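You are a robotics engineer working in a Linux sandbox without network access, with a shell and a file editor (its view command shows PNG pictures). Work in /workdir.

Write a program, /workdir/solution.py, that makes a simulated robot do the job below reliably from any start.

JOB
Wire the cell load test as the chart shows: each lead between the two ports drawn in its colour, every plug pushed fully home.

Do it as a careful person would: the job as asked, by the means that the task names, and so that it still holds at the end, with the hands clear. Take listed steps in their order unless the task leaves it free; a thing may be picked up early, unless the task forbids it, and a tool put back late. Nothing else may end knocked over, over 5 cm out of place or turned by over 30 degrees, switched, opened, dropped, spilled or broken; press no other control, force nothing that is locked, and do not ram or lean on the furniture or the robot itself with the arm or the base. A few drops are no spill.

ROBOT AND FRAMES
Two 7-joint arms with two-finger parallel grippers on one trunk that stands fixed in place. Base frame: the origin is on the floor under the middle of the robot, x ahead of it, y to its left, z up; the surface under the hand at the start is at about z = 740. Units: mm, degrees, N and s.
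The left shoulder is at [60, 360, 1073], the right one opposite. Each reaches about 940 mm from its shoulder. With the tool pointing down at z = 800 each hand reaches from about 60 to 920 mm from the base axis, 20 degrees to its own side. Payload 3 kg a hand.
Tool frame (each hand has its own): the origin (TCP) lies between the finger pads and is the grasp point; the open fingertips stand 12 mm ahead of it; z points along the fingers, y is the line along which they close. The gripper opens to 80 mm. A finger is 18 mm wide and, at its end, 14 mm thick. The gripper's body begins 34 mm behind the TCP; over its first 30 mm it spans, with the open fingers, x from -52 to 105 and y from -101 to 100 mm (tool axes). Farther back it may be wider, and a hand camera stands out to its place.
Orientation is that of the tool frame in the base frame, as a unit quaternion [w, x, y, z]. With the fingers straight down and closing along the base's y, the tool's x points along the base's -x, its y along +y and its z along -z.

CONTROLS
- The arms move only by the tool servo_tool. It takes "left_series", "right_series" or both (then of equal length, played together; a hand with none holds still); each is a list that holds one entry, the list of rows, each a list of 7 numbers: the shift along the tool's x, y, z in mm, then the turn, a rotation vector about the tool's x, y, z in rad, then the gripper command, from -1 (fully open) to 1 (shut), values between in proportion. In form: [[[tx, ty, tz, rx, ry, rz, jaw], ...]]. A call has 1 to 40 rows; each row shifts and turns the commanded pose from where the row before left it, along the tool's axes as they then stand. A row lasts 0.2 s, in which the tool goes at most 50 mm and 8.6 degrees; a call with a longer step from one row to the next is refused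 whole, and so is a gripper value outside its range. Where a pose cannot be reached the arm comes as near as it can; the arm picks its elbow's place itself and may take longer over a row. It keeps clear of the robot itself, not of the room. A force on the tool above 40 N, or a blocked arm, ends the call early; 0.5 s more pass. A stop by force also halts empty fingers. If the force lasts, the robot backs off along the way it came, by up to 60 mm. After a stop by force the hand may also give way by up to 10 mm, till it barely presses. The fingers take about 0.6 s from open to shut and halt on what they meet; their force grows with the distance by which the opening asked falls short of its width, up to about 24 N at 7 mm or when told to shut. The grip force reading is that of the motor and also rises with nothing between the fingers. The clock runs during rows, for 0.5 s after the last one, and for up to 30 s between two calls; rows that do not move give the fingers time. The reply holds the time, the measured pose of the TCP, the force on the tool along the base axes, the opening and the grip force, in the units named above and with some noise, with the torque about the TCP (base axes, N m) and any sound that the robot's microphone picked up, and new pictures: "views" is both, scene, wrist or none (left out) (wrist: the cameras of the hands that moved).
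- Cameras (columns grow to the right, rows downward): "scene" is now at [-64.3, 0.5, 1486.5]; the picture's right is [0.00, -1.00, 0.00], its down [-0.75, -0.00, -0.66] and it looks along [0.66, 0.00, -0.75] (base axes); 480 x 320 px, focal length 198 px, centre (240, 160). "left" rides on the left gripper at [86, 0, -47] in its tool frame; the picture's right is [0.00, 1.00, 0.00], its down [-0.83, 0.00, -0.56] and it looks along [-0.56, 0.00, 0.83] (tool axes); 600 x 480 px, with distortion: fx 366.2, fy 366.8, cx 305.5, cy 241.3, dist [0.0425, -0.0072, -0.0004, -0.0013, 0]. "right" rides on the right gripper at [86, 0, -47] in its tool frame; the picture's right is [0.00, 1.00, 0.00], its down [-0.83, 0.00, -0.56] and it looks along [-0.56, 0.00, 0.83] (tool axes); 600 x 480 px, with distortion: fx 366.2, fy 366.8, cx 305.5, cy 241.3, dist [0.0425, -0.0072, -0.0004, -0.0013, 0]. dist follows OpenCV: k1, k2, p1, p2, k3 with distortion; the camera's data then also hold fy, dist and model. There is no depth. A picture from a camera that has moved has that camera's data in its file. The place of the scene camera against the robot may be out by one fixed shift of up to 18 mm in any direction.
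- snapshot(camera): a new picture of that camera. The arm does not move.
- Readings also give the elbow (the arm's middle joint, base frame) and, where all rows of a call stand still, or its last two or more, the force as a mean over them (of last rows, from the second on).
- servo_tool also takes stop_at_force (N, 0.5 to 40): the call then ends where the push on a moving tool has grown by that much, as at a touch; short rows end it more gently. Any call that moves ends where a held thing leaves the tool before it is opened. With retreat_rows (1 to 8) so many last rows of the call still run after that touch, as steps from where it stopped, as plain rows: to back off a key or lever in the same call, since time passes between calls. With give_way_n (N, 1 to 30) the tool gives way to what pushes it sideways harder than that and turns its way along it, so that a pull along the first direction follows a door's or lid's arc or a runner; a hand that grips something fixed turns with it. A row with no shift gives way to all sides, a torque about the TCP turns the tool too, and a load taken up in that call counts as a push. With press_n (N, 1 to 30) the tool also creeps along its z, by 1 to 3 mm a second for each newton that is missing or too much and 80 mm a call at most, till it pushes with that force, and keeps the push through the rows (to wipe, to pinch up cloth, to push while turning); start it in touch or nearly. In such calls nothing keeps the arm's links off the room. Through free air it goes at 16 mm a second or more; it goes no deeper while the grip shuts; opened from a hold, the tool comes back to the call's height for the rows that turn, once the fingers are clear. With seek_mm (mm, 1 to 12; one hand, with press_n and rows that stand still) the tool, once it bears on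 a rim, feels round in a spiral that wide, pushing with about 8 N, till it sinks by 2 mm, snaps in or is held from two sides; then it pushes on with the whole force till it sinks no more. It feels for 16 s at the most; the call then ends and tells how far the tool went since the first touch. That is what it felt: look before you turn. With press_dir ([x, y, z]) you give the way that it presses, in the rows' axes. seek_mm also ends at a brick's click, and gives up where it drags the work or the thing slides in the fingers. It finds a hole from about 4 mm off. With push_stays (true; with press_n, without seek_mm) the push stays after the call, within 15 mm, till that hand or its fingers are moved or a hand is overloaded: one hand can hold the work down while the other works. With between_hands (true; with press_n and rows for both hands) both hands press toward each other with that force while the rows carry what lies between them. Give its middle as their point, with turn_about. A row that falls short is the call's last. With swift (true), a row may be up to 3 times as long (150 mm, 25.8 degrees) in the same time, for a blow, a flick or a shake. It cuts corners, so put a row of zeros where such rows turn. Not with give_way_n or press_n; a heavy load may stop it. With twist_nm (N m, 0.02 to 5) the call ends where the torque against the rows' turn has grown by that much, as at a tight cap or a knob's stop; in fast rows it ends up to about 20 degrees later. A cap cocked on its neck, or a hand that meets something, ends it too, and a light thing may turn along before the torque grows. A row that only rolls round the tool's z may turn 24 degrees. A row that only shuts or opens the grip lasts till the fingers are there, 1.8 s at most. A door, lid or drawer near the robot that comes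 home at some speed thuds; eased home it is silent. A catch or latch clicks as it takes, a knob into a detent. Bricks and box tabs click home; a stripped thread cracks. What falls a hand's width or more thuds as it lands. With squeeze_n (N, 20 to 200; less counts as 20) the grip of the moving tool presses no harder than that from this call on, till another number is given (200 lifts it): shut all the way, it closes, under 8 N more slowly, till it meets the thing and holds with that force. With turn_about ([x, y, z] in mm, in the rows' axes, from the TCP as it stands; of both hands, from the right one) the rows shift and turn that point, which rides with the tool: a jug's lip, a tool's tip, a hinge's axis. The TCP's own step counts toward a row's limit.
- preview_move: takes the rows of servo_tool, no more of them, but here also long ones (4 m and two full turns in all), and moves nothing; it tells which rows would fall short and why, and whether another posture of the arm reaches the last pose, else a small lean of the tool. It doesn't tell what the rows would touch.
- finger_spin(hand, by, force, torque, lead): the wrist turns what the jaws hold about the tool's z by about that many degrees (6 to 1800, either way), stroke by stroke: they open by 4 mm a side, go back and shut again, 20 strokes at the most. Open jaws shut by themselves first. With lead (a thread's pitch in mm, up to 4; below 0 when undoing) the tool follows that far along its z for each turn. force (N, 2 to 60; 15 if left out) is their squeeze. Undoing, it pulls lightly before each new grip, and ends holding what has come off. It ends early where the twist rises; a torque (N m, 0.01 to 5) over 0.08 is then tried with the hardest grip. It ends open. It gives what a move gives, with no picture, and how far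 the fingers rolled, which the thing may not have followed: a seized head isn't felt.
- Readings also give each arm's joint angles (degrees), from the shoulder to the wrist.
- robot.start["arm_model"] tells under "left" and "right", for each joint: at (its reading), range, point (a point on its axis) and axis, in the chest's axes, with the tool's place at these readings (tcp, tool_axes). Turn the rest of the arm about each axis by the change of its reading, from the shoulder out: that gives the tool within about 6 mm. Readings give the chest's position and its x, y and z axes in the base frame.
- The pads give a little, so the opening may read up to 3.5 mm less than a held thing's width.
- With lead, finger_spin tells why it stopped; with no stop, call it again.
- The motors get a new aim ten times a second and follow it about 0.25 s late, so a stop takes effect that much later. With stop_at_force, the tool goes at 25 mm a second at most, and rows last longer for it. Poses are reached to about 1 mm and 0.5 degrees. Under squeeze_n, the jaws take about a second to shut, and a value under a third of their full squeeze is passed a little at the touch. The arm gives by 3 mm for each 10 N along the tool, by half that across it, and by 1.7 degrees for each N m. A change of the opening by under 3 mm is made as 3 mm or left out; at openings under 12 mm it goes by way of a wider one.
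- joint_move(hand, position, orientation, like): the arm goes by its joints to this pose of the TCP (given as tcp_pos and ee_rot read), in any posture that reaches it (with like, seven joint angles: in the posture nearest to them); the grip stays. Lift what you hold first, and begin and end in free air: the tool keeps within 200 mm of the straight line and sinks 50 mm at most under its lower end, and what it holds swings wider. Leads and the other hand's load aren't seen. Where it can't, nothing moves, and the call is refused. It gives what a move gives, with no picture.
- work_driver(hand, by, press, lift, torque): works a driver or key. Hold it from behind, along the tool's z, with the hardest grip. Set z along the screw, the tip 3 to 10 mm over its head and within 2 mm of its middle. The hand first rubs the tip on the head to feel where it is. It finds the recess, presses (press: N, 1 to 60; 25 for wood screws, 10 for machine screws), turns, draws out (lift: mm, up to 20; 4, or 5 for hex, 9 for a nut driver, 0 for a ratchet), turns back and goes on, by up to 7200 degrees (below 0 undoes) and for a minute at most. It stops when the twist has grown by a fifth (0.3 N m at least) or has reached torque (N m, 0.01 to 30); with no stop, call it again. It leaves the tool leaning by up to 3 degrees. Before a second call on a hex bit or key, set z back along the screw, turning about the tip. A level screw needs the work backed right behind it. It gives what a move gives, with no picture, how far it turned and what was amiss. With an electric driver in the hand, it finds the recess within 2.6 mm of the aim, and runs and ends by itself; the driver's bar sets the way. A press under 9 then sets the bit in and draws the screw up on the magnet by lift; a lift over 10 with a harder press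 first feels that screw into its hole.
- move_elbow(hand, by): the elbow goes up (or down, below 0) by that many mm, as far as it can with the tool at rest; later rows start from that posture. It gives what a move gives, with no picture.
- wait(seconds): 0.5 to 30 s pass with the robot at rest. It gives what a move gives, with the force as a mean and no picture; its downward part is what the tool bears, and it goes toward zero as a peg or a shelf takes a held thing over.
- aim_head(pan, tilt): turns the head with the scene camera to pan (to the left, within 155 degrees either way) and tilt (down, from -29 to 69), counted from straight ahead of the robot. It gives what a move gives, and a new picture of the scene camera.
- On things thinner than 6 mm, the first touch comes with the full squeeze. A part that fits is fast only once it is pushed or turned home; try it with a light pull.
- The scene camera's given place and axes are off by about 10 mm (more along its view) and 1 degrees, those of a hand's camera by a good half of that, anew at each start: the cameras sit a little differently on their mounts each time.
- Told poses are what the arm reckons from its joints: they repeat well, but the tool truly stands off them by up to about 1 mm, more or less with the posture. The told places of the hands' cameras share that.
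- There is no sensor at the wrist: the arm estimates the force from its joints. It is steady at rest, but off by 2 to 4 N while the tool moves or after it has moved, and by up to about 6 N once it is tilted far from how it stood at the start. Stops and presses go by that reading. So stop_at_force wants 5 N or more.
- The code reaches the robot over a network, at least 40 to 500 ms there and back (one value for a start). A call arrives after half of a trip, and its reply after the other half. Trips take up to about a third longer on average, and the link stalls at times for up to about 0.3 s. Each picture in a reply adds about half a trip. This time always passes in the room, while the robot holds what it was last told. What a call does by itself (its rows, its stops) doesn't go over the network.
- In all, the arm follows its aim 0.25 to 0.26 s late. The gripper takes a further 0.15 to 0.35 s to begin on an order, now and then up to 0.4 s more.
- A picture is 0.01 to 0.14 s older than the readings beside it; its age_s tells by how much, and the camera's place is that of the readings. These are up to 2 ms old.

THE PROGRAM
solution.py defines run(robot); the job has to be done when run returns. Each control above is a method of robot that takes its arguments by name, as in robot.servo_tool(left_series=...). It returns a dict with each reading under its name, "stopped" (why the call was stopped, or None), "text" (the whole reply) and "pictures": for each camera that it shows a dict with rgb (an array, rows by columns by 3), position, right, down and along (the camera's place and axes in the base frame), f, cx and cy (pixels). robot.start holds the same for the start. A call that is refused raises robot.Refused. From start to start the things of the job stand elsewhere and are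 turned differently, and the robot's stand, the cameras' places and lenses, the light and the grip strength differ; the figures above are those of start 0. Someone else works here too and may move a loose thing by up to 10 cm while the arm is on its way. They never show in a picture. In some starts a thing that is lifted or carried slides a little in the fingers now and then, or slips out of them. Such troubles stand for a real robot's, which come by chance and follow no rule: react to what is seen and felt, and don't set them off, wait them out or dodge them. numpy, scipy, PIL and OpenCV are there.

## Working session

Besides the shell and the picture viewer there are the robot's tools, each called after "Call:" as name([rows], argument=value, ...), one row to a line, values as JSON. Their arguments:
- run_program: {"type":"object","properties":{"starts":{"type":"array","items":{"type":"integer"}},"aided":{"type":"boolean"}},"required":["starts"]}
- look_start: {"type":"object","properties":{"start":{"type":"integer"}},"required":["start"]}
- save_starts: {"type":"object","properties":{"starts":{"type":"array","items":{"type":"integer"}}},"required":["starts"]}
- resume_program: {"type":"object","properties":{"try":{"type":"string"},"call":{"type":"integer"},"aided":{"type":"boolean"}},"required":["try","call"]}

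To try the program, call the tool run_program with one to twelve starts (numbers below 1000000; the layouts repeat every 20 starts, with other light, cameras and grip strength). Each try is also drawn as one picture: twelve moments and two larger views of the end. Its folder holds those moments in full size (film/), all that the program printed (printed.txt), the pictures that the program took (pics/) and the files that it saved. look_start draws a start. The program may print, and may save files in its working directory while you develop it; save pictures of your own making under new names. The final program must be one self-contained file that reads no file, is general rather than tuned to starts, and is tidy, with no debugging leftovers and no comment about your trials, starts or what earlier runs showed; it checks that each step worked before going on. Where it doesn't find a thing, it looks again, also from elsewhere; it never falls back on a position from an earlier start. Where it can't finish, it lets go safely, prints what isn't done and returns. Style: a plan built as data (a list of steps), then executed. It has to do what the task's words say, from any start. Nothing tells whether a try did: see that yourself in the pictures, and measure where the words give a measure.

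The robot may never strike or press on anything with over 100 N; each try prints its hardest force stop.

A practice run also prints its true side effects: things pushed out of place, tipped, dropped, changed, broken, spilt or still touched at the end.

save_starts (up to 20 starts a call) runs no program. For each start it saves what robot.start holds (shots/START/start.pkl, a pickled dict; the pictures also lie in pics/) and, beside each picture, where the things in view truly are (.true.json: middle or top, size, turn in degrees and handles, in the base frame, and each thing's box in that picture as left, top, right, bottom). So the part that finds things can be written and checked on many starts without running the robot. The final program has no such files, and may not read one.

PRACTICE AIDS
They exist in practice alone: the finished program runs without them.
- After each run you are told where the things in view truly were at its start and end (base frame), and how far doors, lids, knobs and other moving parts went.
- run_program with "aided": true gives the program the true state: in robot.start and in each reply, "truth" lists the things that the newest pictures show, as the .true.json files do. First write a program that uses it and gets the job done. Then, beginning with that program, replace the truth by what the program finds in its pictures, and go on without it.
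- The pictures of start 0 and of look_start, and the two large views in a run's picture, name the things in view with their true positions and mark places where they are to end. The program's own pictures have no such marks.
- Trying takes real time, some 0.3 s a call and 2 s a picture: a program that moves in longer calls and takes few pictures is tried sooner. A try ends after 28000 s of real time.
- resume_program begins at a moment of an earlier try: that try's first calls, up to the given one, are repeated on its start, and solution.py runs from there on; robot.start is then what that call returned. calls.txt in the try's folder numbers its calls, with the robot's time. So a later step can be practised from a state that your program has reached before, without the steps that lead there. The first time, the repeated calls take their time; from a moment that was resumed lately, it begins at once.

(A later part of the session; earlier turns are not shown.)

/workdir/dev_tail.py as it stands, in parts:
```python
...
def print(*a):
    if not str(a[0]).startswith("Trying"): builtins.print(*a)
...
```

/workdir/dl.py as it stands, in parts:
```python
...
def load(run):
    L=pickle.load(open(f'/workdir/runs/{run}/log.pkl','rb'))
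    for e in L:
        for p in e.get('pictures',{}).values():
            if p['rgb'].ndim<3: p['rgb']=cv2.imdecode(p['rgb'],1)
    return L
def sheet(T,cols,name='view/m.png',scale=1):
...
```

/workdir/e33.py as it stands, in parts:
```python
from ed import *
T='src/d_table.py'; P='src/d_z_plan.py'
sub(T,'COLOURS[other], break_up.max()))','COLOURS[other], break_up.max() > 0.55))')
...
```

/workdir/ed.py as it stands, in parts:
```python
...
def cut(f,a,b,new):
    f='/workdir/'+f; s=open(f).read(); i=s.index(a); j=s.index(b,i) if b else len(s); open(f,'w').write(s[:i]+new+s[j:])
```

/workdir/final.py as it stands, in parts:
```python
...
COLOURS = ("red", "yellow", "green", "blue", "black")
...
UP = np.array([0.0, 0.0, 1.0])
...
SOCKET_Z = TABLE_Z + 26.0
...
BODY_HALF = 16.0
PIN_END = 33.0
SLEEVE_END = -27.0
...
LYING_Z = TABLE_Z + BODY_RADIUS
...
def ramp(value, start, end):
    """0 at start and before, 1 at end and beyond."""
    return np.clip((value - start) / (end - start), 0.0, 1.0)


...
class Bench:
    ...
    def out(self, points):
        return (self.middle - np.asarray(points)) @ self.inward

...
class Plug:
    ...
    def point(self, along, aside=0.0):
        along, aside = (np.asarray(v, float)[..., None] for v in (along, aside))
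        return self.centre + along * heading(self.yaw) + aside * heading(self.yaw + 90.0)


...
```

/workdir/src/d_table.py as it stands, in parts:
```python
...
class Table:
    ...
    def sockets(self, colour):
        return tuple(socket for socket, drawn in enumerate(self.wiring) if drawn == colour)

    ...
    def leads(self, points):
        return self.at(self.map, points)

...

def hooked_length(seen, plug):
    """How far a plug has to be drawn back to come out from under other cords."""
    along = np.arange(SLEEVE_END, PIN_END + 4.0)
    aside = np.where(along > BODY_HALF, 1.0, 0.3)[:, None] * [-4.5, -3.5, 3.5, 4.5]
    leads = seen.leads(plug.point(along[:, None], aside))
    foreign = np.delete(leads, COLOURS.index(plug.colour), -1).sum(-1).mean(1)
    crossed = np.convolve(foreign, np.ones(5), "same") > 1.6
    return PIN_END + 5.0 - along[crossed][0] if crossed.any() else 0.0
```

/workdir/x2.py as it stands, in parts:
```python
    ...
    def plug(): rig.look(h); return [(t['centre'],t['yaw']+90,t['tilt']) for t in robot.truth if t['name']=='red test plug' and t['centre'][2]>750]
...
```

```bash
cd /workdir && cat src/f_job.py; cat dev_tail.py; cat mk.sh
```

```text
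# ---------------------------------------------------------------- doing the job

MOST_MOVES = 60
BODY_WIDTH, CORD_WIDTH = (10.0, 12.8), (0.8, 7.5)      # what the opening reads when they are held
APPROACH = 27.0
DROOPS = (0.0, 12.0)        # a plug lies flat, or on its pin when the cord lifts its tail
HIGHEST_CARRY = 220.0
CLEAR_Z = TABLE_Z + 170.0

# Views of the socket row for a camera's calibration: offset to the hand's side, distance, yaw, tilt.
CALIBRATION_VIEWS = ((170, 230, 0, 30), (120, 190, -35, 12), (60, 170, 0, 0), (120, 190, 35, 12),
                     (40, 220, 0, 30), (170, 160, 0, 5), (100, 190, -20, 30), (100, 190, 20, 0))
# Views of the mat: the point looked at (out, to the hand's side), distance, tilt.
SURVEY_VIEWS = ((140, 135, 360, -20), (210, 190, 330, -30), (90, 140, 280, -8))


def nearest_hand(point):
    return min(HANDS, key=lambda hand: stretch(hand, point, FINGERS_DOWN))


class Job:
    """The steps that a plan is made of."""

    def __init__(self, robot):
        self.rig = Rig(robot)
        self.bench = None
        self.rows = {}
        self.wiring = None
        self.plugged = set()
        self.home = set()
        self.tried = Counter()
        self.setbacks = []
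        self.planner = None

    def do(self, step):
        self.tried[step.action, step.colour] += 1
        getattr(self, step.action)(*step.arguments)

    # -- getting ready

    def locate_bench(self):
        rig, best = self.rig, (None, 0.0)
        for x, y in ((500.0, -35.0), (560.0, -120.0), (540.0, 60.0), (450.0, -35.0)):
            rig.move_both({hand: [(np.array([x, y + 165.0 * SIDE[hand], 1060.0]), attitude())] for hand in HANDS}, rest=1)
            best = max([best] + [find_bench(rig.look(hand)) for hand in HANDS], key=lambda found: found[1])
            if best[1] > 6.5:
                break
        if best[1] < 4.5:
            raise Trouble("the instruments were not found")
        self.bench = best[0]

    def park(self, hand):
        place = np.array([420.0, 430.0 * SIDE[hand], 1050.0])
        if self.rig.miss(hand, place) > 10.0:
            self.rig.move(hand, (place, attitude()))

    def calibrate(self, hand):
        """Measures the camera's mount, and the socket row as this hand will meet it."""
        self.park(OTHER[hand])
        pictures = []
        for shift in (0.0, 45.0):
            for left, distance, yaw, tilt in CALIBRATION_VIEWS:
                target = self.bench.place(0.0, SIDE[hand] * (left + shift), SOCKET_Z)
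                self.rig.move(hand, camera_pose(target, distance, self.bench.yaw + yaw, tilt), rest=1)
                pictures.append(self.rig.look(hand).picture)
            try:
                self.rig.mount[hand], self.rows[hand], misfit = fit_mount(pictures, self.bench)
            except Trouble:
                continue
            if misfit < 0.7:
                self.bench = self.rows[hand]
                self.park(hand)
                return
        raise Trouble(f"the {hand} camera could not be calibrated")

    def study_chart(self):
        """Reads the chart until two views agree."""
        readings = []
        for hand, distance, left in product(HANDS, (400.0, 360.0), (0.0, 30.0)):
            self.park(OTHER[hand])
            target = self.bench.place(-190.0, SIDE[hand] * left, 900.0)
            self.rig.move(hand, camera_pose(target, distance, self.bench.yaw, 35.0), rest=1)
            reading = read_chart(self.rig.look(hand))
            if reading is not None and reading in readings:
                self.wiring = reading
                self.park(hand)
                return
            readings.append(reading)
        raise Trouble("the chart could not be read")

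    # -- looking at the leads

    def survey(self):
        """Looks at the mat with both hands, and again from elsewhere while a plug is missing."""
        scenes = []
        for out, left, distance, tilt in SURVEY_VIEWS:
            for hand in sorted(HANDS, key=lambda hand: self.rig.pose(hand)[0][2]):
                target = self.bench.place(out, SIDE[hand] * left, TABLE_Z)
                self.rig.set_opening(hand, 80.0)
                self.rig.move(hand, camera_pose(target, distance, self.bench.yaw, tilt), rest=1)
            scenes += [Scene(self.rig.look(hand), self.bench) for hand in HANDS]
            table = Table(scenes, self.bench, self.wiring, self.plugged, self.setbacks)
            if not table.missing():
                break
        self.plugged = set(table.seated)
        self.home &= self.plugged
        self.planner = Planner(table, self.tried)
        return table

    def inspect(self):
        """Looks closely at the plugs in their sockets; notes those that are not fully home."""
        for hand, pair in product(HANDS, range(0, len(SOCKET_NAMES), 2)):
            sockets = {pair, pair + 1} & self.plugged
            middle = self.rows[hand].sockets[pair:pair + 2].mean(0) - 20.0 * self.bench.inward
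            if sockets and hand == nearest_hand(middle):
                self.park(OTHER[hand])
                self.rig.move(hand, camera_pose(middle, 160.0, self.bench.yaw, 0.0), rest=1)
                scene = Scene(self.rig.look(hand), self.bench)
                for socket in sockets:
                    gap = scene.stands_out(seated_plug(self.rows[hand], socket, self.wiring[socket]))
                    if gap is not None:
                        (self.home.add if gap < 2.2 else self.home.discard)(socket)

    # -- handling a plug

    def reach_down(self, hand, position, axes):
        """Lowers the open fingers onto a place, feeling for anything in the way."""
        rig, above = self.rig, (position + 30.0 * UP, axes)
        rig.move(hand, above, step=25.0, rest=1)
        if rig.miss(hand, above[0]) > 3.0 or rig.turn_miss(hand, axes) > 3.0:
            raise Trouble("the hand does not get there")
        if not rig.move(hand, (position, axes), step=5.0, rest=1, stop_at_force=8.0) or rig.miss(hand, position) > 2.0:
            raise Trouble("something is in the way of the fingers")

    def let_go(self, hand):
        """Opens the fingers a little and lifts them clear; a cord that has caught one of them is given slack."""
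        rig, width = self.rig, 21.0
        for attempt in range(8):
            rig.grip(hand, width)
            here, axes = rig.pose(hand)
            if rig.move(hand, (at_height(here, max(here[2], CLEAR_Z)), axes), step=15.0, stop_at_force=11.0):
                return
            here = rig.pose(hand)[0]
            if attempt and here[2] > SOCKET_Z + 35.0:
                width += 9.0
                slack = here + 20.0 * unit(rig.force(hand) - 0.5 * UP)
                rig.move(hand, (slack, axes), step=10.0, stop_at_force=11.0)

    def holding(self, hand, widths=BODY_WIDTH):
        return widths[0] < self.rig.opening(hand) < widths[1]

    def forget_setbacks(self, plug):
        self.setbacks = [failed for failed in self.setbacks if failed.colour != plug.colour]

    def pick_up(self, plug, first, suits):
        """Takes a plug after a last close look, by the best grasp that suits; gives that grasp."""
        rig, hand = self.rig, first.hand
        self.park(OTHER[hand])
        rig.set_opening(hand, first.opening)
        rig.move(hand, (at_height(first.jaws.centre, HOVER_Z), attitude(first.jaws.yaw, first.tilt, first.roll)), rest=1)
        scene = Scene(rig.look(hand), self.bench)
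        found = scene.locate(plug)
        if found is None:
            self.setbacks.append(plug)
            raise Trouble(f"the {plug.colour} plug is not where it was seen")
        grasps = find_grasps(scene, self.bench, found, self.planner.table.others(plug), self.setbacks)
        grasp = next((grasp for grasp in grasps if grasp.hand == hand and grasp.clutter.sum() < 1.3 and suits(grasp)), first)
        self.setbacks.append(grasp.jaws)
        if grasp is first and length(found.centre - plug.centre) > 4.0:
            raise Trouble(f"no room for the fingers at the {plug.colour} plug")
        rig.set_opening(hand, grasp.opening)
        axes = attitude(grasp.jaws.yaw, grasp.tilt, grasp.roll)
        self.reach_down(hand, grasp.jaws.centre, axes)
        rig.grip(hand, 0.0)
        if not self.holding(hand):
            raise Trouble(f"the fingers did not close on the {plug.colour} plug alone")
        back = hooked_length(scene, found)
        if back:
            rig.move(hand, (grasp.jaws.point(-back) + 3.0 * UP, axes), step=10.0, stop_at_force=9.0)
        return grasp

    def take_seated(self, socket):
        """Takes hold of a plug in its socket; gives the grasp."""
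        hand = nearest_hand(self.bench.sockets[socket])
        home = seated_plug(self.rows[hand], socket, self.wiring[socket])
        along = (-7.0, -12.0, -3.0)[self.tried["take", socket] % 3]
        self.tried["take", socket] += 1
        jaws = replace(home, centre=home.point(along) + (GRASP_Z - LYING_Z) * UP)
        grasp, axes = Grasp(hand, jaws, along, 6.0, 0.0, 21.0, np.zeros(len(COLOURS)), 0.0), attitude(home.yaw, 6.0)
        self.park(OTHER[hand])
        self.rig.set_opening(hand, grasp.opening)
        self.rig.move(hand, (at_height(jaws.centre, HOVER_Z + 20.0), axes))
        self.reach_down(hand, jaws.centre, axes)
        self.rig.grip(hand, 0.0)
        if not self.holding(hand):
            raise Trouble(f"no hold on the plug in {SOCKET_NAMES[socket]}")
        return grasp

    def pull_out(self, socket):
        """Unplugs a plug and keeps hold of it; gives the grasp."""
        grasp = self.take_seated(socket)
        self.home.discard(socket)
        free = grasp.jaws.point(-APPROACH), self.rig.pose(grasp.hand)[1]
        if not self.rig.move(grasp.hand, free, step=5.0, stop_at_force=25.0) or not self.holding(grasp.hand):
            raise Trouble(f"the plug in {SOCKET_NAMES[socket]} does not come out")
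        self.plugged.discard(socket)
        return grasp

    def carry(self, grasp, goal, partner):
        """Takes the held plug to above a goal, so high that its cord clears the others; False if held back."""
        rig, hand = self.rig, grasp.hand
        here, there, yaw = rig.pose(hand)[0], grasp.place(goal), rig.yaw(hand)
        path = [(at_height(here, max(here[2], HOVER_Z - 15.0)), yaw)]
        highest = np.clip(0.9 * length(there - here), 80.0, HIGHEST_CARRY)
        for part in (0.08, 0.3, 0.5, 0.7, 0.88):
            place = here + part * (there - here)
            span = length((place - partner.centre)[:2]) if partner else 0.0
            height = np.clip(np.sqrt(max(SLACK_REACH ** 2 - span ** 2, 0.0)), 80.0, highest)
            path.append((at_height(place, TABLE_Z + height), yaw + part * (goal.yaw - yaw)))
        path += [(at_height(there, HOVER_Z - 5.0), goal.yaw), (there + 12.0 * UP, goal.yaw)]
        done = rig.move(hand, *[(place, attitude(yaw, grasp.tilt)) for place, yaw in path], step=30.0, stop_at_force=9.0)
        if not self.holding(hand):
            raise Trouble(f"the {grasp.jaws.colour} plug slipped out")
        return done and rig.miss(hand, path[-1][0]) < 4.0

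    def lay_down(self, grasp, spot, roll=0.0):
        place, axes = grasp.place(spot), attitude(spot.yaw, grasp.tilt, roll)
        self.rig.move(grasp.hand, (place + 14.0 * UP, axes), (place + 0.5 * UP, axes), step=5.0, rest=1, stop_at_force=8.0)
        self.let_go(grasp.hand)

    def haul(self, grasp, goal, partner):
        """Carries the held plug to a goal, or else back to where it lay."""
        if not self.carry(grasp, goal, partner):
            start = replace(grasp.jaws, centre=at_height(grasp.jaws.point(-grasp.along), LYING_Z))
            self.carry(grasp, start, partner)
            self.lay_down(grasp, start, grasp.roll)
            self.setbacks.append(grasp.jaws)
            raise Trouble(f"the {start.colour} lead was held back")

    def put_away(self, grasp, spot, partner):
        self.haul(grasp, replace(spot, centre=spot.point(-RUN_UP) + 4.0 * UP), partner)
        self.lay_down(grasp, spot)

    def press(self, hand, force, rows, **options):
        """Pushes the held plug toward the panel; True if it was heard to snap home."""
        direction = self.rig.pose(hand)[1].T @ self.bench.inward
        self.rig.play({hand: self.rig.still(hand, rows)}, press_n=force, press_dir=direction.tolist(), **options)
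        return "snap" in self.rig.heard

    def insert(self, grasp, socket, droop):
        """Pushes the held plug into a socket, allowing for a pin that droops by this angle; False if it misses."""
        rig, hand = self.rig, grasp.hand
        home = seated_plug(self.rows[hand], socket)
        axes, pivot = attitude(home.yaw, grasp.tilt + droop), home.point(BODY_HALF - 3.0)
        place = pivot + axes @ attitude(home.yaw, grasp.tilt).T @ (grasp.place(home) - pivot)
        before = place - APPROACH * self.bench.inward
        rig.move(hand, (before, axes), step=6.0, rest=1, stop_at_force=9.0)
        rig.heard = ""
        rig.move(hand, (place, axes), step=4.0, stop_at_force=12.0)
        snapped = "snap" in rig.heard or self.press(hand, 24.0, 4, seek_mm=5.0)
        if not snapped and (place - rig.pose(hand)[0]) @ self.bench.inward > 9.0:
            rig.move(hand, (rig.pose(hand)[0] - 15.0 * self.bench.inward, axes), step=6.0)
            if not self.holding(hand):
                raise Trouble(f"the {grasp.jaws.colour} plug slipped out")
            return False
        self.press(hand, *((22.0, 4) if snapped else (30.0, 10)))
        return True

    # -- the moves

    def draw(self, plug):
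        """Slides a plug along the mat by its cord, out from under loops and into the open."""
        rig, (hand, hold, end) = self.rig, self.planner.draws[plug]
        axes = attitude(hold.yaw)
        self.setbacks.append(hold)
        self.park(OTHER[hand])
        rig.set_opening(hand, CORD_OPENING)
        rig.move(hand, (at_height(hold.centre, HOVER_Z), axes), rest=1)
        hold = Scene(rig.look(hand), self.bench).locate_cord(hold)
        if hold is None:
            raise Trouble(f"the {plug.colour} cord is not where it was seen")
        self.reach_down(hand, hold.centre, axes)
        rig.grip(hand, 0.0)
        if not self.holding(hand, CORD_WIDTH):
            raise Trouble(f"the fingers did not close on the {plug.colour} cord")
        path = [(place + 6.0 * UP, axes) for place in (hold.centre + 0.1 * (end - hold.centre), end)]
        if not rig.move(hand, *path, step=20.0, stop_at_force=9.0):
            raise Trouble(f"the {plug.colour} lead was held back")
        self.forget_setbacks(plug)
        self.let_go(hand)

    def shift(self, plug, socket):
        """Lays a plug elsewhere on the mat."""
        grasps = self.planner.grasps[plug]
        if not grasps:
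            self.setbacks.append(plug)
            raise Trouble(f"the {plug.colour} plug is out of reach")
        first = next((grasp for grasp in grasps if grasp.clutter.sum() < 1.0), grasps[0])
        spot = self.planner.choose_spot(plug, socket, first)
        grasp = self.pick_up(plug, first, lambda grasp: grasp.reaches(self.bench, spot))
        self.put_away(grasp, spot, self.planner.table.partner(plug))
        self.forget_setbacks(plug)

    def plug_in(self, plug, socket):
        partner = self.planner.table.partner(plug)
        first = next(grasp for grasp in self.planner.direct[plug, socket] if grasp.clutter.sum() < 1.0)
        grasp = self.pick_up(plug, first, lambda grasp: grasp.can_insert(self.bench, socket))
        home = seated_plug(self.rows[grasp.hand], socket)
        self.haul(grasp, replace(home, centre=home.point(-APPROACH)), partner)
        if not any(self.insert(grasp, socket, droop) for droop in DROOPS):
            self.put_away(grasp, self.planner.choose_spot(plug, socket, grasp), partner)
            raise Trouble(f"the {plug.colour} plug did not find {SOCKET_NAMES[socket]}")
        self.plugged.add(socket)
        self.forget_setbacks(plug)
        self.let_go(grasp.hand)
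        if "snap" in self.rig.heard and "pop" not in self.rig.heard:
            self.home.add(socket)

    def push_home(self, socket):
        """Takes a plug that may stand out of its socket afresh and pushes it in."""
        hand = self.take_seated(socket).hand
        self.rig.heard, start = "", self.rig.pose(hand)[0]
        if self.press(hand, 30.0, 10) or self.rig.miss(hand, start) < 2.0:
            self.home.add(socket)
        self.let_go(hand)

    def unlink(self, socket):
        """Frees a lead that is caught up: unplugs this end, and draws the lead through by the other if that is in."""
        seated = self.planner.table.seated
        other = next((plug for end, plug in seated.items() if end != socket and plug.colour == self.wiring[socket]), None)
        if other is not None:
            grasp, home = self.pull_out(socket), seated_plug(self.bench, socket)
            self.lay_down(grasp, replace(home, centre=at_height(home.point(-60.0), LYING_Z)))
        self.tow(other or seated[socket])

    def tow(self, plug):
        """Draws a lead out into the open by one plug, when its other one is hidden, hemmed in or under a loop."""
        rig, planner = self.rig, self.planner
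        socket = next((socket for socket, seated in planner.table.seated.items() if seated is plug), None)
        if socket is None:
            first = next(grasp for grasp in planner.grasps[plug] if grasp.clutter.sum() < 1.0)
            grasp = self.pick_up(plug, first, lambda grasp: True)
        else:
            grasp = self.pull_out(socket)
        foot, spot = planner.choose_tow(plug, grasp)
        here, yaw, away = rig.pose(grasp.hand)[0], rig.yaw(grasp.hand), self.bench.yaw - 140.0 * SIDE[grasp.hand]
        # The pin keeps pointing away from the pull, so that the cord is not kinked behind the plug.
        path = [(at_height(here + part * (foot - here), TABLE_Z + height), attitude(yaw + part * (away - yaw), tilt))
                for part, height, tilt in ((0.0, 80.0, grasp.tilt), (0.5, 110.0, grasp.tilt), (1.0, 140.0, 15.0),
                                           (1.0, TOW_HEIGHT, 45.0))]
        rig.move(grasp.hand, *path, step=30.0, stop_at_force=12.0)
        self.forget_setbacks(plug)
        above = grasp.place(spot) + 50.0 * UP, attitude(spot.yaw, grasp.tilt)
        if not rig.move(grasp.hand, above, step=30.0, stop_at_force=9.0):
            spot = replace(spot, centre=at_height(rig.pose(grasp.hand)[0], LYING_Z), yaw=rig.yaw(grasp.hand))
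        self.lay_down(grasp, spot)

    # -- the whole

    def next_steps(self):
        """The plan for what is left to do, from a fresh look."""
        self.survey()
        moves = self.planner.plan()
        if not moves:
            self.inspect()
        for socket in self.plugged - self.home:
            if self.tried["push_home", self.wiring[socket]] < 2 * (1 + self.tried["unlink", self.wiring[socket]]):
                moves.insert(0, Step("push_home", (socket,), self.wiring[socket]))
            elif self.tried["unlink", self.wiring[socket]] < 3:
                moves.insert(0, Step("unlink", (socket,), self.wiring[socket]))
        return moves

    def wire(self):
        """Does the first step of the plan and plans anew, since every move shifts other leads a little."""
        for _ in range(MOST_MOVES):
            steps = self.next_steps()
            if not steps:
                return
            try:
                self.do(steps[0])
            except Trouble as trouble:
                print(f"Trying again: {trouble}.")
                self.hands_up()
        raise Trouble("too many moves were needed")

    def hands_up(self):
        """Sets down whatever is held and lifts the hands clear."""
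        for hand in HANDS:
            (here, axes), shut = self.rig.pose(hand), self.rig.jaw[hand] == 1.0
            if shut and self.rig.opening(hand) > CORD_WIDTH[0] and here[2] > HOVER_Z - 30.0:
                self.rig.move(hand, (at_height(here, GRASP_Z + 5.0), axes), step=10.0, stop_at_force=8.0)
            if shut or here[2] < HOVER_Z - 10.0:
                self.let_go(hand)

    def withdraw(self):
        self.hands_up()
        for hand in sorted(HANDS, key=lambda hand: self.rig.pose(hand)[0][2]):
            self.park(hand)


PLAN = [Step("locate_bench"), Step("calibrate", ("right",)), Step("calibrate", ("left",)),
        Step("study_chart"), Step("wire")]


def run(robot):
    job = Job(robot)
    try:
        for step in PLAN:
            job.do(step)
    except (Trouble, robot.Refused) as trouble:
        print(f"Stopped: {trouble}.")
    job.withdraw()
    undone = [name for socket, name in enumerate(SOCKET_NAMES) if socket not in job.home]
    print(f"Not done: {', '.join(undone)}." if undone else "All ten plugs are home as the chart shows.")

# ======== development harness
import pickle, os, time, traceback, builtins
np.set_printoptions(precision=1,suppress=True,linewidth=200)
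TRACE=[]
def note(*a): TRACE.append(' '.join(str(x) for x in a))
class Spy:
    """records every reply"""
    def __init__(s,robot): s._r=robot; s.log=[]; s.start=robot.start; s.Refused=robot.Refused; s.tag=''; s.truth=robot.start.get('truth'); s.n=0
    def __getattr__(s,n):
        f=getattr(s._r,n)
        def g(**k):
            r=f(**k); s.n+=1; e={a:b for a,b in r.items() if a!='text'}; e['tag']=s.tag; e['ctl']=n; e['n']=s.n
            if 'pictures' in e: e['pictures']={h:{**p,'rgb':cv2.imencode('.png',p['rgb'])[1]} for h,p in e['pictures'].items()}
            s.log.append(e)
            if r.get('truth'): s.truth=r['truth']
            if r.get('stopped') or r.get('heard'): note('     #',s.n,s.tag,(r.get('stopped') or '').split('): ')[-1][:40],'|',r.get('heard'))
            return r
        return g
    def save(s):
        pickle.dump(s.log,open('log.pkl','wb')); open('trace.txt','w').write('\n'.join(TRACE)+'\n')
SPY=[None]
def true_plugs():
    return [(t['name'].split()[0],np.array(t['centre'])-8.5*heading(t['yaw']+90),wrap(t['yaw']+90),t.get('tilt')) for t in (SPY[0].truth or []) if 'test plug' in t['name']]
def P(job,p): return f'{p.colour}({job.bench.out(p.centre):.0f},{job.bench.left(p.centre):.0f},{p.yaw:.0f})'
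def wrapm(cls,name,before=None,after=None):
    f=getattr(cls,name)
    def g(self,*a,**k):
        old=SPY[0].tag; SPY[0].tag=name
        if before: before(self,*a,**k)
        try: r=f(self,*a,**k)
        except Trouble as t:
            if name=='do':
                note('   TROUBLE',t)
                if sum('TROUBLE' in x for x in TRACE)>12: raise RuntimeError('too many troubles')
            raise
        finally: SPY[0].tag=old
        if after: after(self,r,*a,**k)
        return r
    setattr(cls,name,g)
def b_do(job,step):
    note(f'[{SPY[0].n} t={job.rig.reply["time_s"]:.0f}]',step.action,*[P(job,a) if isinstance(a,Plug) else a for a in step.arguments[:2]])
def a_survey(job,tb):
    px=lambda p:(float(job.bench.left(p)),float(job.bench.out(p)))
    SPY[0].log.append(dict(tag='table',n=SPY[0].n,mount=dict(job.rig.mount),bench=(job.bench.middle,job.bench.yaw),rows={h:(b.middle,b.yaw) for h,b in job.rows.items()},plugged=set(job.plugged),plugs=[(p.colour,p.centre,p.yaw,p.score) for p in tb.plugs()],setbacks=[(p.colour,p.centre,p.yaw) for p in job.setbacks]))
    if tb.missing(): note('   MISSING',tb.missing())
def a_next(job,steps): note('   plan',' '.join(f'{x.action[:2]}-{x.arguments[0].colour[:3] if isinstance(x.arguments[0],Plug) else x.arguments[0]}{x.arguments[1] if len(x.arguments)>1 else ""}' for x in steps))
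def inhand(job,hand,colour,label):
    if not SPY[0].start.get('truth'): return
    old=SPY[0].tag; SPY[0].tag='inhand'; job.rig.look(hand); SPY[0].tag=old
    pos,ax=job.rig.pose(hand); T=[t for t in true_plugs() if t[0]==colour]
    if T:
        t=min(T,key=lambda t:length(t[1]-pos)); y=job.rig.yaw(hand); d=t[1]-pos
        note('   ',label,'a,s,z',np.array([d@heading(y),d@heading(y+90),d[2]]),'yaw',round(wrap(t[2]-y),1),'tilt',t[3],'w',job.rig.opening(hand))
def a_pick(job,g,plug,first,suits):
    note('    grasp',g.hand[0],'along',g.along,'tilt',g.tilt,f'roll{g.roll:.0f}' if g.roll else '','clutter',round(float(g.clutter.sum()),1),'FIRST' if g is first else '',f'w{job.rig.opening(g.hand)}',f'back{job.rig.miss(g.hand,g.jaws.centre):.0f}' if job.rig.miss(g.hand,g.jaws.centre)>5 else '')
def a_carry(job,r,grasp,goal,partner):
    note('    carried',P(job,goal),r); inhand(job,grasp.hand,grasp.jaws.colour,'held')
def a_press(job,r,hand,force,rows,**k): note('    press',force,r,'out',round(float(job.rows[hand].out(job.rig.pose(hand)[0])),1))
def a_stands(sc,r,plug): note('    stands_out',plug.colour,r,[round(float((plug.centre-t[1])@heading(plug.yaw)),1) for t in true_plugs() if length(t[1]-plug.centre)<15])
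def a_cal(job,r,hand): note('    mount',job.rig.mount[hand],job.rows[hand])
wrapm(Job,'do',b_do); wrapm(Job,'survey',None,a_survey); wrapm(Job,'next_steps',None,a_next); wrapm(Job,'pick_up',None,a_pick); wrapm(Job,'carry',None,a_carry)
wrapm(Job,'press',None,a_press); wrapm(Scene,'stands_out',None,a_stands); wrapm(Job,'calibrate',None,a_cal)
for n_ in ('inspect','reach_down','let_go','lay_down','pick_up','plug_in'): wrapm(Job,n_)
def print(*a):
    if not str(a[0]).startswith("Trying"): builtins.print(*a)
real_run=run
def run(robot):
    SPY[0]=Spy(robot); t0=time.time()
    try: real_run(SPY[0])
    except Exception: note(traceback.format_exc()); print('CRASH',traceback.format_exc()[-150:])
    note('real',round(time.time()-t0)); SPY[0].save()
cd /workdir; cat src/*.py > final.py; cat final.py dev_tail.py "$@" > solution.py; python3 -c "import solution" && rm -rf __pycache__
```

```bash
cd /workdir && cat tt.sh; cat tr.sh; cat vt.py; cat t26.py; cat t13.py; cat res.py; ls runs | tail -20; nproc; free -g
```

```text
for d in runs/$1_start*; do echo; echo == ${d##*start}; sh tr.sh ${d#runs/} 200 | sed 's/press 2[24] [A-Za-z]* out [0-9.]*//g; s/ t=[0-9]*//; s/ -2 0 c0\(\.1\)\? / /; s/w1[01][.0-9]*//; s/plug_in/pl/; s/  */ /g; s/TROUBLE/!!/; s/something is in the way of the fingers/in way/' | grep -v "wire" | tr '\n' ' '; done; echo
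# compact trace
grep -v "stands_\|plan\|held a\|# \|mount\|locate_b\|calibrate\|study_ch\|carried.*True\|press.*True\|^  File\|^    [a-z^~].*(\|^ *[~^]" runs/$1/trace.txt | tr '\n' ' ' | sed 's/\[/\n[/g; s/  */ /g; s/along //g; s/tilt //g; s/open //g; s/clutter /c/g; s/moved /m/g; s/\.0 / /g;s/grasp //g' | cut -c1-${2:-190}
import sys
from dl import *
def tables(run):
    L=load(run); last=[]; out=[]
    for e in L:
        if e['tag']=='survey' and e.get('pictures'): last.append(e)
        if e['tag']=='table': out.append((e,last)); last=[]
    return out
def top(e,pics,draw=True):
    bench=Bench(*e['bench'])
    O,A=np.meshgrid(np.arange(-25,350.),np.arange(350,-370,-1.),indexing='ij'); grid=bench.place(O,A,TABLE_Z+4)
    im=np.zeros(grid.shape,np.uint8)
    for q in pics[:2]:
        h=list(q['pictures'])[0]; v=View(q['pictures'][h],e['mount'][h])
        m=v.shows(grid)&((A>0) if h=='left' else (A<=0)); im[m]=v.sample(grid)[m]
    px=lambda p:(int(round(350-bench.left(p))),int(round(bench.out(p)+25)))
    if draw:
        for c,ce,y,s in e['plugs']:
            if ce[2]<760: p=Plug(c,ce,y); cv2.line(im,px(p.point(0)),px(p.point(36)),(255,0,255),1); cv2.putText(im,f'{s:.2f}'[1:],px(p.point(0,-12)),0,.5,(255,255,255),1)
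    cv2.putText(im,str(e['n']),(5,360),0,1,(255,255,255),2)
    return im
if __name__=='__main__':
    T=tables(sys.argv[1]); a,b=int(sys.argv[2]),int(sys.argv[3]); st=int(sys.argv[4]) if len(sys.argv)>4 else 1
    sel=T[a:b:st]; print(len(T)); sheet([top(*t) for t in sel],3 if len(sel)>4 else 2,scale=.7 if len(sel)>4 else 1)
from t22 import *
T=[]
for a in sys.argv[1:]:
    run,_,sel=a.partition(':')
    for i,(e,f) in enumerate(tabs(run)):
        if str(e['n']) in sel.split(','):
            t=f(); p=Planner(t,Counter()); s=p.plan(); im=np.ascontiguousarray(t.rgb[:350,::-1][:,80:760].clip(0,255).astype(np.uint8))
            px=lambda q:(int(339-t.bench.left(q)),int(t.bench.out(q)))
            for plug,cr in p.crossings.items():
                tr=t.trail(plug)
                for pl,c,top_ in cr:
                    if top_: cv2.circle(im,px(tr[pl//5].centre),9,{'red':(255,0,0),'yellow':(255,255,0),'green':(0,255,0),'blue':(0,0,255),'black':(0,0,0)}[plug.colour],1)
                cv2.putText(im,f'{min([g.clutter.sum() for g in p.grasps[plug]],default=9):.1f}'+'T'*(plug in p.trapped),px(plug.point(0,-12)),0,.5,(255,255,255),1)
            cv2.putText(im,f'{run[-2:]}:{e["n"]} '+fmt(s[:5]),(5,340),0,.7,(255,255,255),2); T.append(im)
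sheet(T,3 if len(T)>4 else 2,scale=.75 if len(T)>4 else 1)
from dl import *
from vt import tables
import sys
W=('yellow','blue','yellow','blue','red','black','red','green','green','black')
def mk(e,pics,L):
    bench=Bench(*e['bench']); sc=[]
    for q in pics:
        h=list(q['pictures'])[0]; v=View(q['pictures'][h],e['mount'][h])
        prev=[x for x in L if x.get('ctl')=='servo_tool' and x['n']<q['n']][-1]
        p=np.array(prev[h+'_tcp_pos']); w,x,y,z=prev[h+'_ee_rot']; R=Rotation.from_quat([x,y,z,w]).as_matrix(); half=prev[h+'_grip_width']/2
        for side in (-1.0, 1.0):
            v.hide(p+np.array([(x, side * (half + y), z) for z, thick in ((14.0, 17.0), (-34.0, 32.0)) for x in (-13.0, 13.0) for y in (-1.5, thick)])@R.T)
        sc.append(Scene(v,bench))
    return Table(sc,bench,W,e['plugged'],[Plug(*s) for s in e['setbacks']])
def tabs(run):
    L=load(run); last=[]
    for e in L:
        if e['tag']=='survey' and e.get('pictures'): last.append(e)
        if e['tag']=='table': yield e,(lambda e=e,last=last: mk(e,last,L)); last=[]
if __name__=='__main__':
  for run in ('015_start13','015_start4'):
    e,f=next(tabs(run)); t=f()
    for c in COLOURS:
        a,b=t.loose[c]; tr=t.trail(a,450); d=[length((p.centre-b.point(SLEEVE_END))[:2]) for p in tr]; print(c,5*int(np.argmin(d)),round(min(d),1),end='; ')
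import sys,pickle,os,numpy as np
run,n=sys.argv[1],int(sys.argv[2])
L=pickle.load(open(f'/workdir/runs/{run}/log.pkl','rb'))
e=[e for e in L if e['tag']=='table' and e['n']<=n][-1]
ls=lambda a:[float(x) for x in a]
open('res_tail.py','w').write(f'''
def restore(job):
    job.bench=Bench(np.array({ls(e['bench'][0])}),{e['bench'][1]})
    job.rows={{h:Bench(np.array(m),y) for h,(m,y) in { {h:(ls(m),y) for h,(m,y) in e['rows'].items()} }.items()}}
    job.rig.mount={{h:np.array(m) for h,m in { {h:ls(m) for h,m in e['mount'].items()} }.items()}}
    job.wiring=('yellow','blue','yellow','blue','red','black','red','green','green','black')
    job.plugged=set({sorted(e['plugged'])}); job.home=set(job.plugged)
Job.restore=restore
PLAN=[Step('restore'),Step('wire')]
''')
os.system('sh mk.sh res_tail.py '+' '.join(sys.argv[3:]))
015_start5
016_start5
017_start11
018_start11
019_start25
019_start26
019_start27
019_start28
019_start29
019_start31
019_start32
019_start35
019_start37
019_start38
020_start25
020_start26
020_start28
020_start31
020_start32
020_start38
2
               total        used        free      shared  buff/cache   available
Mem:               3           0           3           0           0           3
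Swap:              0           0           0
```

```bash
cd /workdir && sh tt.sh 020
```

```text
== 25
 [47] pl red(66,-24,6) 6 r  [66] pl red(69,29,7) 4 r  [85] pl black(102,-97,28) 5 r  [104] draw black(69,-148,26)  [117] draw black(208,-55,8)  [130] draw black(132,-2,-18)  [143] draw black(185,44,-19)  [156] tow black(16,-2,-0)  [171] pl black(230,94,111) 5 r -6 0 c0 back11  [189] pl black(244,-150,-76) 9 r  [208] pl blue(213,-30,-46) 1 l  [225] pl blue(167,-127,-91) 3 r  [247] pl green(98,217,4) 8 r  [264] pl green(96,152,104) 7 !! in way  [275] pl green(97,152,105) 7 r 3 0 roll-7 c0.9 press 30 False out 9.8  [298] push_home 7  [310] draw yellow(133,-55,12)  [323] pl yellow(201,-71,11) 2 r  [349] shift yellow(245,127,134) 0 r  [363] pl yellow(144,270,61) 0 l real 777  
== 26
 [47] pl black(146,-94,-28) 5 r  [64] tow black(163,-146,-68) r  [79] pl black(236,97,94) 9 r back5  [97] pl green(85,161,8) 8 r  [114] pl green(96,126,77) 7 r -2 12 c0  [133] pl yellow(115,-48,-16) 0 r  [150] tow yellow(15,234,-0)  [165] pl yellow(216,127,-56) 0 r -10 0 c0.4  [182] tow yellow(15,234,-0)  [197] pl yellow(231,-105,-146) 2 l  [214] pl yellow(253,234,139) 0 r press 30 False out 14.9  [237] pl yellow(35,238,-5) 0 l back13  [255] draw red(92,111,-42)  [268] pl red(175,188,-54) 4 l  [285] shift red(233,99,-134) 6 l  [299] pl red(244,-149,-94) 6 r  [329] pl blue(107,-217,13) 3 r back11  [347] pl blue(88,-231,-71) 1 r -6 12 c0.1 real 891  
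== 28
 [47] pl green(123,172,8) 8 r -2 12 c0  [66] pl green(123,146,90) 7 r -2 6 c0  [83] pl yellow(68,19,12) 0 l  [100] pl yellow(43,-9,-78) 2 l -6 0 roll7 c0  [117] pl red(141,79,14) 6 r  [134] draw red(154,116,24)  [147] tow red(16,-78,0)  [162] pl red(241,180,104) 4 l  [179] pl red(214,-78,-162) 6 l -6 12 c0.7 back17  [197] draw black(131,-77,-12)  [210] pl black(146,-90,4) 9 r  [227] pl black(157,-45,73) 5 l  [244] shift blue(123,-243,24) 3 r  [258] shift blue(105,-268,-13) 3 r  [272] pl blue(125,-7,75) 3 l  [291] shift blue(238,-17,147) 1 r -2 0 c0.2  [305] pl blue(227,236,87) 1 l real 683  
== 31
 [49] pl yellow(133,17,-8) 0 l  [66] draw yellow(125,-41,-45)  [79] pl green(98,87,-49) 8 r  [98] pl green(52,95,61) 7 r -2 0 roll-7 c0  [115] draw yellow(146,113,-22)  [128] draw yellow(179,144,-49) !! in way  [139] draw yellow(179,143,-45) !! in way  [150] draw yellow(179,143,-45)  [163] pl red(155,142,-38) 6 r -10 0 c0.8  [180] pl red(96,126,80) 4 r -2 12 c0  [199] draw yellow(266,256,-69)  [212] draw yellow(236,228,-105)  [225] pl black(204,-12,-59) 5 r back19  [252] pl black(185,193,-101) 9 r 3 0 c0.1 back64  [276] pl yellow(147,96,-38) 2 r  [293] pl blue(99,-250,-7) 3 r  [310] pl blue(103,-233,-76) 1 r -2 12 c0 real 676  
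== 32
 [47] pl black(116,-73,-9) 5 r  [66] pl black(121,-127,-33) 9 r  [85] pl yellow(129,28,-5) 0 l  [102] pl yellow(114,-2,-75) 2 r  [121] pl green(173,96,-7) 8 r  [140] pl green(161,128,68) 7 r back19  [158] pl red(66,59,-4) 6 r  [177] pl red(63,106,38) 4 r -10 12 c0 press 30 False out 23.2  [194] push_home 4 press 30 False out 20.3  [206] push_home 4 press 30 False out 23.6  [218] unlink 4  [241] pl red(242,222,76) 4 r  [260] shift red(207,-86,-138) 6 l  [274] pl red(107,18,-17) 6 !! in way  [285] pl red(104,23,-18) 6 r -2 0 c0.7 press 30 False out 19  [302] push_home 6 !! no hold on the plug in AMPS +  [313] pl red(28,-70,-18) 6 r -2 12 c0.2 press 30 False out 10.8  [336] pl red(33,-71,-18) 6 r -2 12 c0.2 press 30 False out 21.7  [353] push_home 6 press 30 False out 9.7  [369] unlink 6  [392] pl red(230,216,90) 4 r  [409] pl red(190,-42,-131) 6 r  [426] pl blue(149,-199,-30) 3 r -2 0 c0.2  [443] pl blue(160,-226,-86) 1 r real 1041  
== 38
 [47] pl black(147,-79,19) 5 r  [66] pl black(113,-136,-43) 9 r  [83] pl green(163,174,-22) 8 r  [100] draw green(134,133,80)  [113] draw green(172,-46,95)  [126] pl green(187,-151,91) 7 r  [143] draw red(124,-158,12) MISSING  ['red', 'yellow']  [164] draw blue(137,-235,6) MISSING  ['yellow']  [185] pl red(249,-126,1) 4 r  [204] draw red(211,-152,-47)  [217] draw red(209,-39,-62)  [230] draw red(231,49,-58)  [243] pl red(256,159,-131) 6 l -2 6 c0.1 back12  [263] pl blue(193,-233,1) 3 r  [280] pl blue(122,-224,-73) 1 r  [312] draw yellow(226,2,-68)  [325] draw yellow(238,48,-65)  [338] draw yellow(250,79,-64)  [351] draw yellow(262,109,-62)  [364] shift yellow(275,134,-64) 0 l 11 0 c0  [378] pl yellow(229,119,-66) 0 l  [395] pl yellow(261,146,-149) 2 l real 730  
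```

```bash
cd /workdir && cat dl.py t22.py; python3 t26.py 020_start25:47 020_start26:47 020_start28:47 020_start31:49 020_start32:47 020_start38:47
```

```text
import pickle,cv2,glob,numpy as np
exec(''.join(open(f).read() for f in sorted(glob.glob('/workdir/src/*.py'))))
np.set_printoptions(precision=1,suppress=True,linewidth=200)
def load(run):
    L=pickle.load(open(f'/workdir/runs/{run}/log.pkl','rb'))
    for e in L:
        for p in e.get('pictures',{}).values():
            if p['rgb'].ndim<3: p['rgb']=cv2.imdecode(p['rgb'],1)
    return L
def sheet(T,cols,name='view/m.png',scale=1):
    T=[np.clip(t,0,255).astype(np.uint8) for t in T]
    h=max(t.shape[0] for t in T); w=max(t.shape[1] for t in T)
    T=[np.pad(t,((0,h-t.shape[0]+2),(0,w-t.shape[1]+2),(0,0))) for t in T]
    while len(T)%cols: T.append(T[0]*0)
    im=np.vstack([np.hstack(T[i:i+cols]) for i in range(0,len(T),cols)])
    if scale!=1: im=cv2.resize(im,None,fx=scale,fy=scale,interpolation=cv2.INTER_AREA if scale<1 else cv2.INTER_CUBIC)
    cv2.imwrite('/workdir/'+name,im[...,::-1]); print(im.shape)
from t13 import *
import time
def fmt(steps): return ' '.join(f'{x.action[:2]}-{x.colour[:3]}{x.arguments[1] if len(x.arguments)>1 else ""}' for x in steps)
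if __name__=='__main__':
  for a in sys.argv[1:]:
    run,_,sel=a.partition(':')
    for i,(e,f) in enumerate(tabs(run)):
        if (not sel and i==0) or str(e['n']) in sel.split(','):
            t0=time.time(); t=f(); t1=time.time(); p=Planner(t,Counter()); s=p.plan()
            print(run[-2:],e['n'],f'{t1-t0:.1f} {time.time()-t1:.1f}',fmt(s))
(528, 1534, 3)
```

View /workdir/view/m.png

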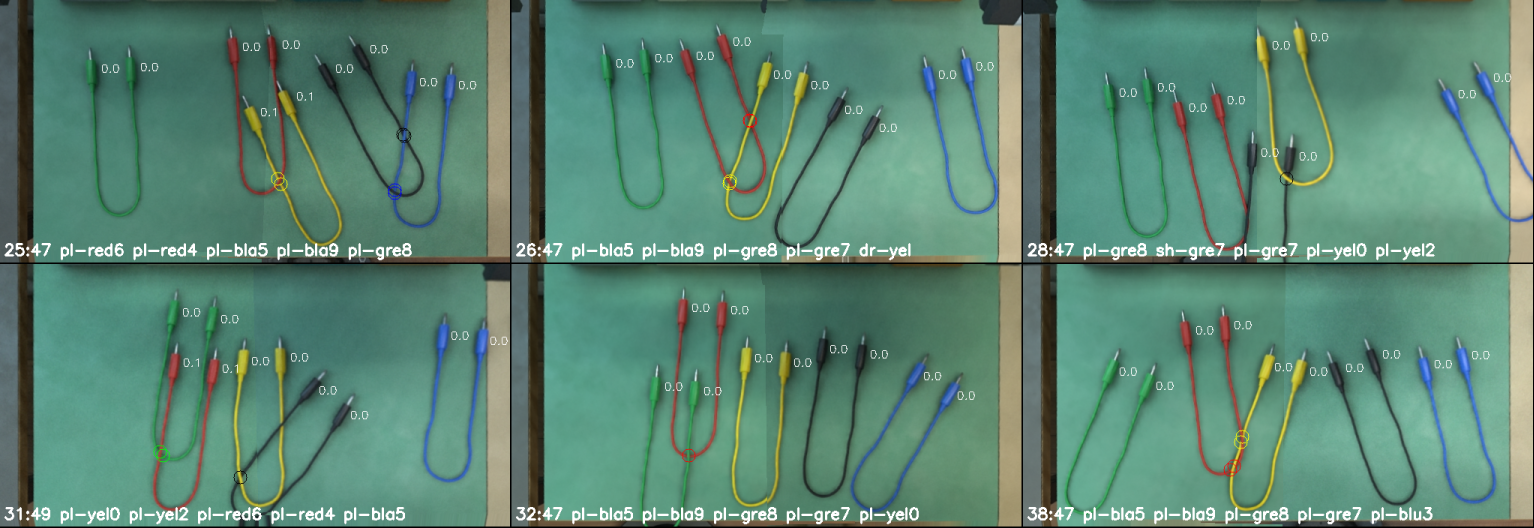

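```bash
cd /workdir && cat > t27.py <<'E'
import re,sys,glob,numpy as np
for d in sorted(glob.glob('runs/'+sys.argv[1]+'_start*')):
    along=None; out=[]; act=''
    for l in open(d+'/trace.txt'):
        if l.startswith('['): act=l.split()[2]
        m=re.search(r'along (\S+)',l)
        if m: along=float(m.group(1))
        m=re.search(r'press (\S+) (\w+) out (\S+)',l)
        if m and act=='plug_in' and m.group(1)!='24.0': out.append(('' if m.group(2)=='True' else 'NO')+('f' if m.group(1)=='30.0' else '')+f'{15.5-along-float(m.group(3)):.1f}')
    print(d[-2:],' '.join(out))
E
python3 t27.py 019; python3 t27.py 020; grep -h "^     #" runs/020_start32/trace.txt | sed 's/  */ /g' | cut -c1-100 | sed -n 12,50p
```

```text
25 f4.6 f3.3 f3.6 f3.4 f3.0 f3.5
26 f1.5 f2.6 f3.6 f1.3
27 NOf-6.7 f2.0 f1.5 f1.7
28 f3.0 f3.8 NOf7.0
29 f2.4 f3.7 f2.6
31 NOf0.2 f3.1 f2.9 f2.1 f1.3 f0.6 f5.5
32 f6.2 f3.7 f3.8 f3.6
35 f1.3
37 f3.0 f3.9
38 f6.3 f5.5 f7.3 f6.2 f6.6 NOf3.7 NOf7.4 f5.0
25 f3.2 f3.2 f3.6 1.5 f1.7 2.0 f2.9 2.0 NOf2.7 f2.4 2.3
26 2.9 1.9 2.5 f1.4 1.7 f5.1 1.6 NOf2.6 1.9 1.5 3.0 2.4 f2.2
28 f1.9 3.0 1.4 f2.9 3.0 2.2 2.1 3.5 3.0 f2.6 2.4
31 1.9 f1.8 1.6 f1.6 f3.3 5.2 f0.2 1.6 1.3 2.7
32 f5.2 f4.5 1.6 f3.2 f3.9 1.9 f3.2 NOf2.3 2.9 NOf-1.5 NOf6.7 NOf-4.2 2.1 1.5 1.2 0.3
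38 3.1 2.6 2.7 -0.5 f4.9 4.4 3.7 f5.6 2.2 1.3
 # 130 plug_in the force on the tool changed by as much | None
 # 131 press it sank and bears again, or is held from | None
 # 132 press | snap
 # 134 let_go the force on the tool changed by as much | None
 # 150 plug_in the force on the tool changed by as much | None
 # 151 press it sank and bears again, or is held from | snap
 # 167 plug_in the force on the tool changed by as much | None
 # 169 press | snap
 # 171 let_go the force on the tool changed by as much | None
 # 186 plug_in the force on the tool changed by as much | None
 # 187 press it sank and bears again, or is held from | None
 # 232 do | pop
 # 250 plug_in the force on the tool changed by as much | None
 # 251 press it sank and bears again, or is held from | snap
 # 254 let_go the force on the tool changed by as much | None
 # 294 plug_in the force on the tool changed by as much | None
 # 295 press it sank and bears again, or is held from | None
 # 322 plug_in the force on the tool changed by as much | None
 # 326 let_go the force on the tool changed by as much | None
 # 328 let_go the force on the tool changed by as much | None
 # 330 let_go the force on the tool changed by as much | None
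 # 345 plug_in the force on the tool changed by as much | None
 # 346 press it sank and bears again, or is held from | None
 # 361 let_go the force on the tool changed by as much | None
 # 363 let_go the force on the tool changed by as much | None
 # 383 do | pop
 # 401 plug_in the force on the tool changed by as much | None
 # 402 press it sank and bears again, or is held from | snap
 # 418 plug_in the force on the tool changed by as much | None
 # 419 press it sank and bears again, or is held from | snap
 # 435 plug_in the force on the tool changed by as much | None
 # 436 press it sank and bears again, or is held from | snap
 # 452 plug_in the force on the tool changed by as much | None
 # 453 press it sank and bears again, or is held from | snap
```

```bash
cd /workdir && cat vp.py; cat > t28.py <<'E'
from dl import *
import sys
T=[]
for a in sys.argv[1:]:
    run,_,sel=a.partition(':'); L=load(run)
    for n in map(int,sel.split(',')):
        e=next(e for e in L if e.get('pictures') and e['n']>=n)
        im=np.ascontiguousarray(list(e['pictures'].values())[0]['rgb']).copy(); cv2.putText(im,f"{run[-2:]}:{e['n']} {e['tag']}",(5,30),0,.9,(255,255,255),2); T.append(im)
sheet(T,min(len(T),4),scale=.62 if len(T)>2 else .9)
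E
python3 t28.py 020_start32:178,286,314,337
```

```text
# close-ups before troubles: run:call ...
import sys
from dl import *
T=[]; cache={}
for a in sys.argv[1:]:
    run,n=a.split(':'); n=int(n)
    L=cache.setdefault(run,None) or load(run); cache[run]=L
    nxt=min([e['n'] for e in L if e['tag']=='table' and e['n']>n]+[9999]); tb=[e for e in L if e['tag']=='table' and e['n']<=n][-1]
    S=[e for e in L if n<e['n']<nxt and e['tag'] not in('table','survey')]
    low=[e for e in S if e['tag']=='reach_down']
    for e in S:
        if e.get('pictures'):
            h=list(e['pictures'])[0]; v=View(e['pictures'][h],tb['mount'][h]); im=v.rgb.copy()
            if e['tag']=='pick_up' and low:
                q=low[-1]; p=np.array(q[h+'_tcp_pos']); w,x,y,z=q[h+'_ee_rot']; R=Rotation.from_quat([x,y,z,w]).as_matrix(); g=q[h+'_grip_width']/2
                for s in(-1,1): cv2.polylines(im,[np.rint(v.project(p+np.array([(-9,s*g,12),(9,s*g,12),(9,s*(g+14),12),(-9,s*(g+14),12)])@R.T)).astype(np.int32)],True,(255,0,255),1)
                print(a,'z',p[2],q[h+'_contact_force'],q['stopped'] and q['stopped'][-50:])
            cv2.putText(im,a[-12:],(5,30),0,.8,(255,255,255),2); T.append(im[60:420,120:480] if 0 else im[:400,100:500])
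sheet(T,4,scale=.9)
(299, 1493, 3)
```

View /workdir/view/m.png

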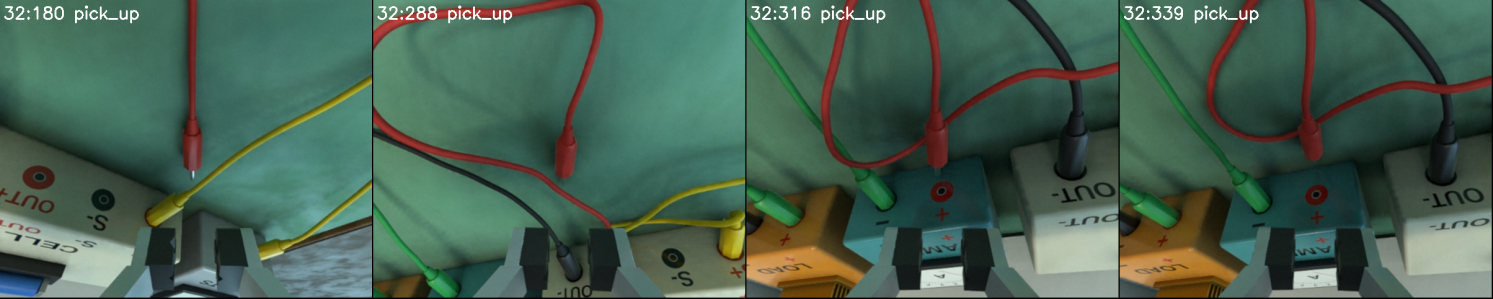

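```bash
cd /workdir && cp -r src src_v5 && cat ed.py && python3 - <<'E'
from ed import *
# raised cords over a pin
cut('src/d_table.py','def hooked_length','    return PIN_END + 5.0 - along[crossed][0]','''def hooked_length(seen, plug):
    """How far a plug has to be drawn back to come out from under other cords, which rise toward the sockets."""
    along = np.arange(SLEEVE_END, PIN_END + 4.0)
    aside = np.where(along > BODY_HALF, 1.0, 0.3)[:, None] * [-4.5, -3.5, 3.5, 4.5]
    points = plug.point(along[:, None], aside)
    rise = (SOCKET_Z - LYING_Z) * ramp(seen.bench.out(points), 120.0, 50.0)[..., None] * UP
    foreign = np.delete(seen.leads(np.array([points, points + rise])), COLOURS.index(plug.colour), -1).sum(-1)
    crossed = np.convolve(foreign.mean(2).max(0), np.ones(5), "same") > 1.6
''')
E
grep -n "def hooked_length" -A 12 src/d_table.py
```

```text
def sub(f,a,b):
    f='/workdir/'+f; s=open(f).read(); assert s.count(a)==1,(f,s.count(a),a); open(f,'w').write(s.replace(a,b))
def cut(f,a,b,new):
    f='/workdir/'+f; s=open(f).read(); i=s.index(a); j=s.index(b,i) if b else len(s); open(f,'w').write(s[:i]+new+s[j:])
296:def hooked_length(seen, plug):
297-    """How far a plug has to be drawn back to come out from under other cords, which rise toward the sockets."""
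298-    along = np.arange(SLEEVE_END, PIN_END + 4.0)
299-    aside = np.where(along > BODY_HALF, 1.0, 0.3)[:, None] * [-4.5, -3.5, 3.5, 4.5]
300-    points = plug.point(along[:, None], aside)
301-    rise = (SOCKET_Z - LYING_Z) * ramp(seen.bench.out(points), 120.0, 50.0)[..., None] * UP
302-    foreign = np.delete(seen.leads(np.array([points, points + rise])), COLOURS.index(plug.colour), -1).sum(-1)
303-    crossed = np.convolve(foreign.mean(2).max(0), np.ones(5), "same") > 1.6
304-    return PIN_END + 5.0 - along[crossed][0] if crossed.any() else 0.0
```

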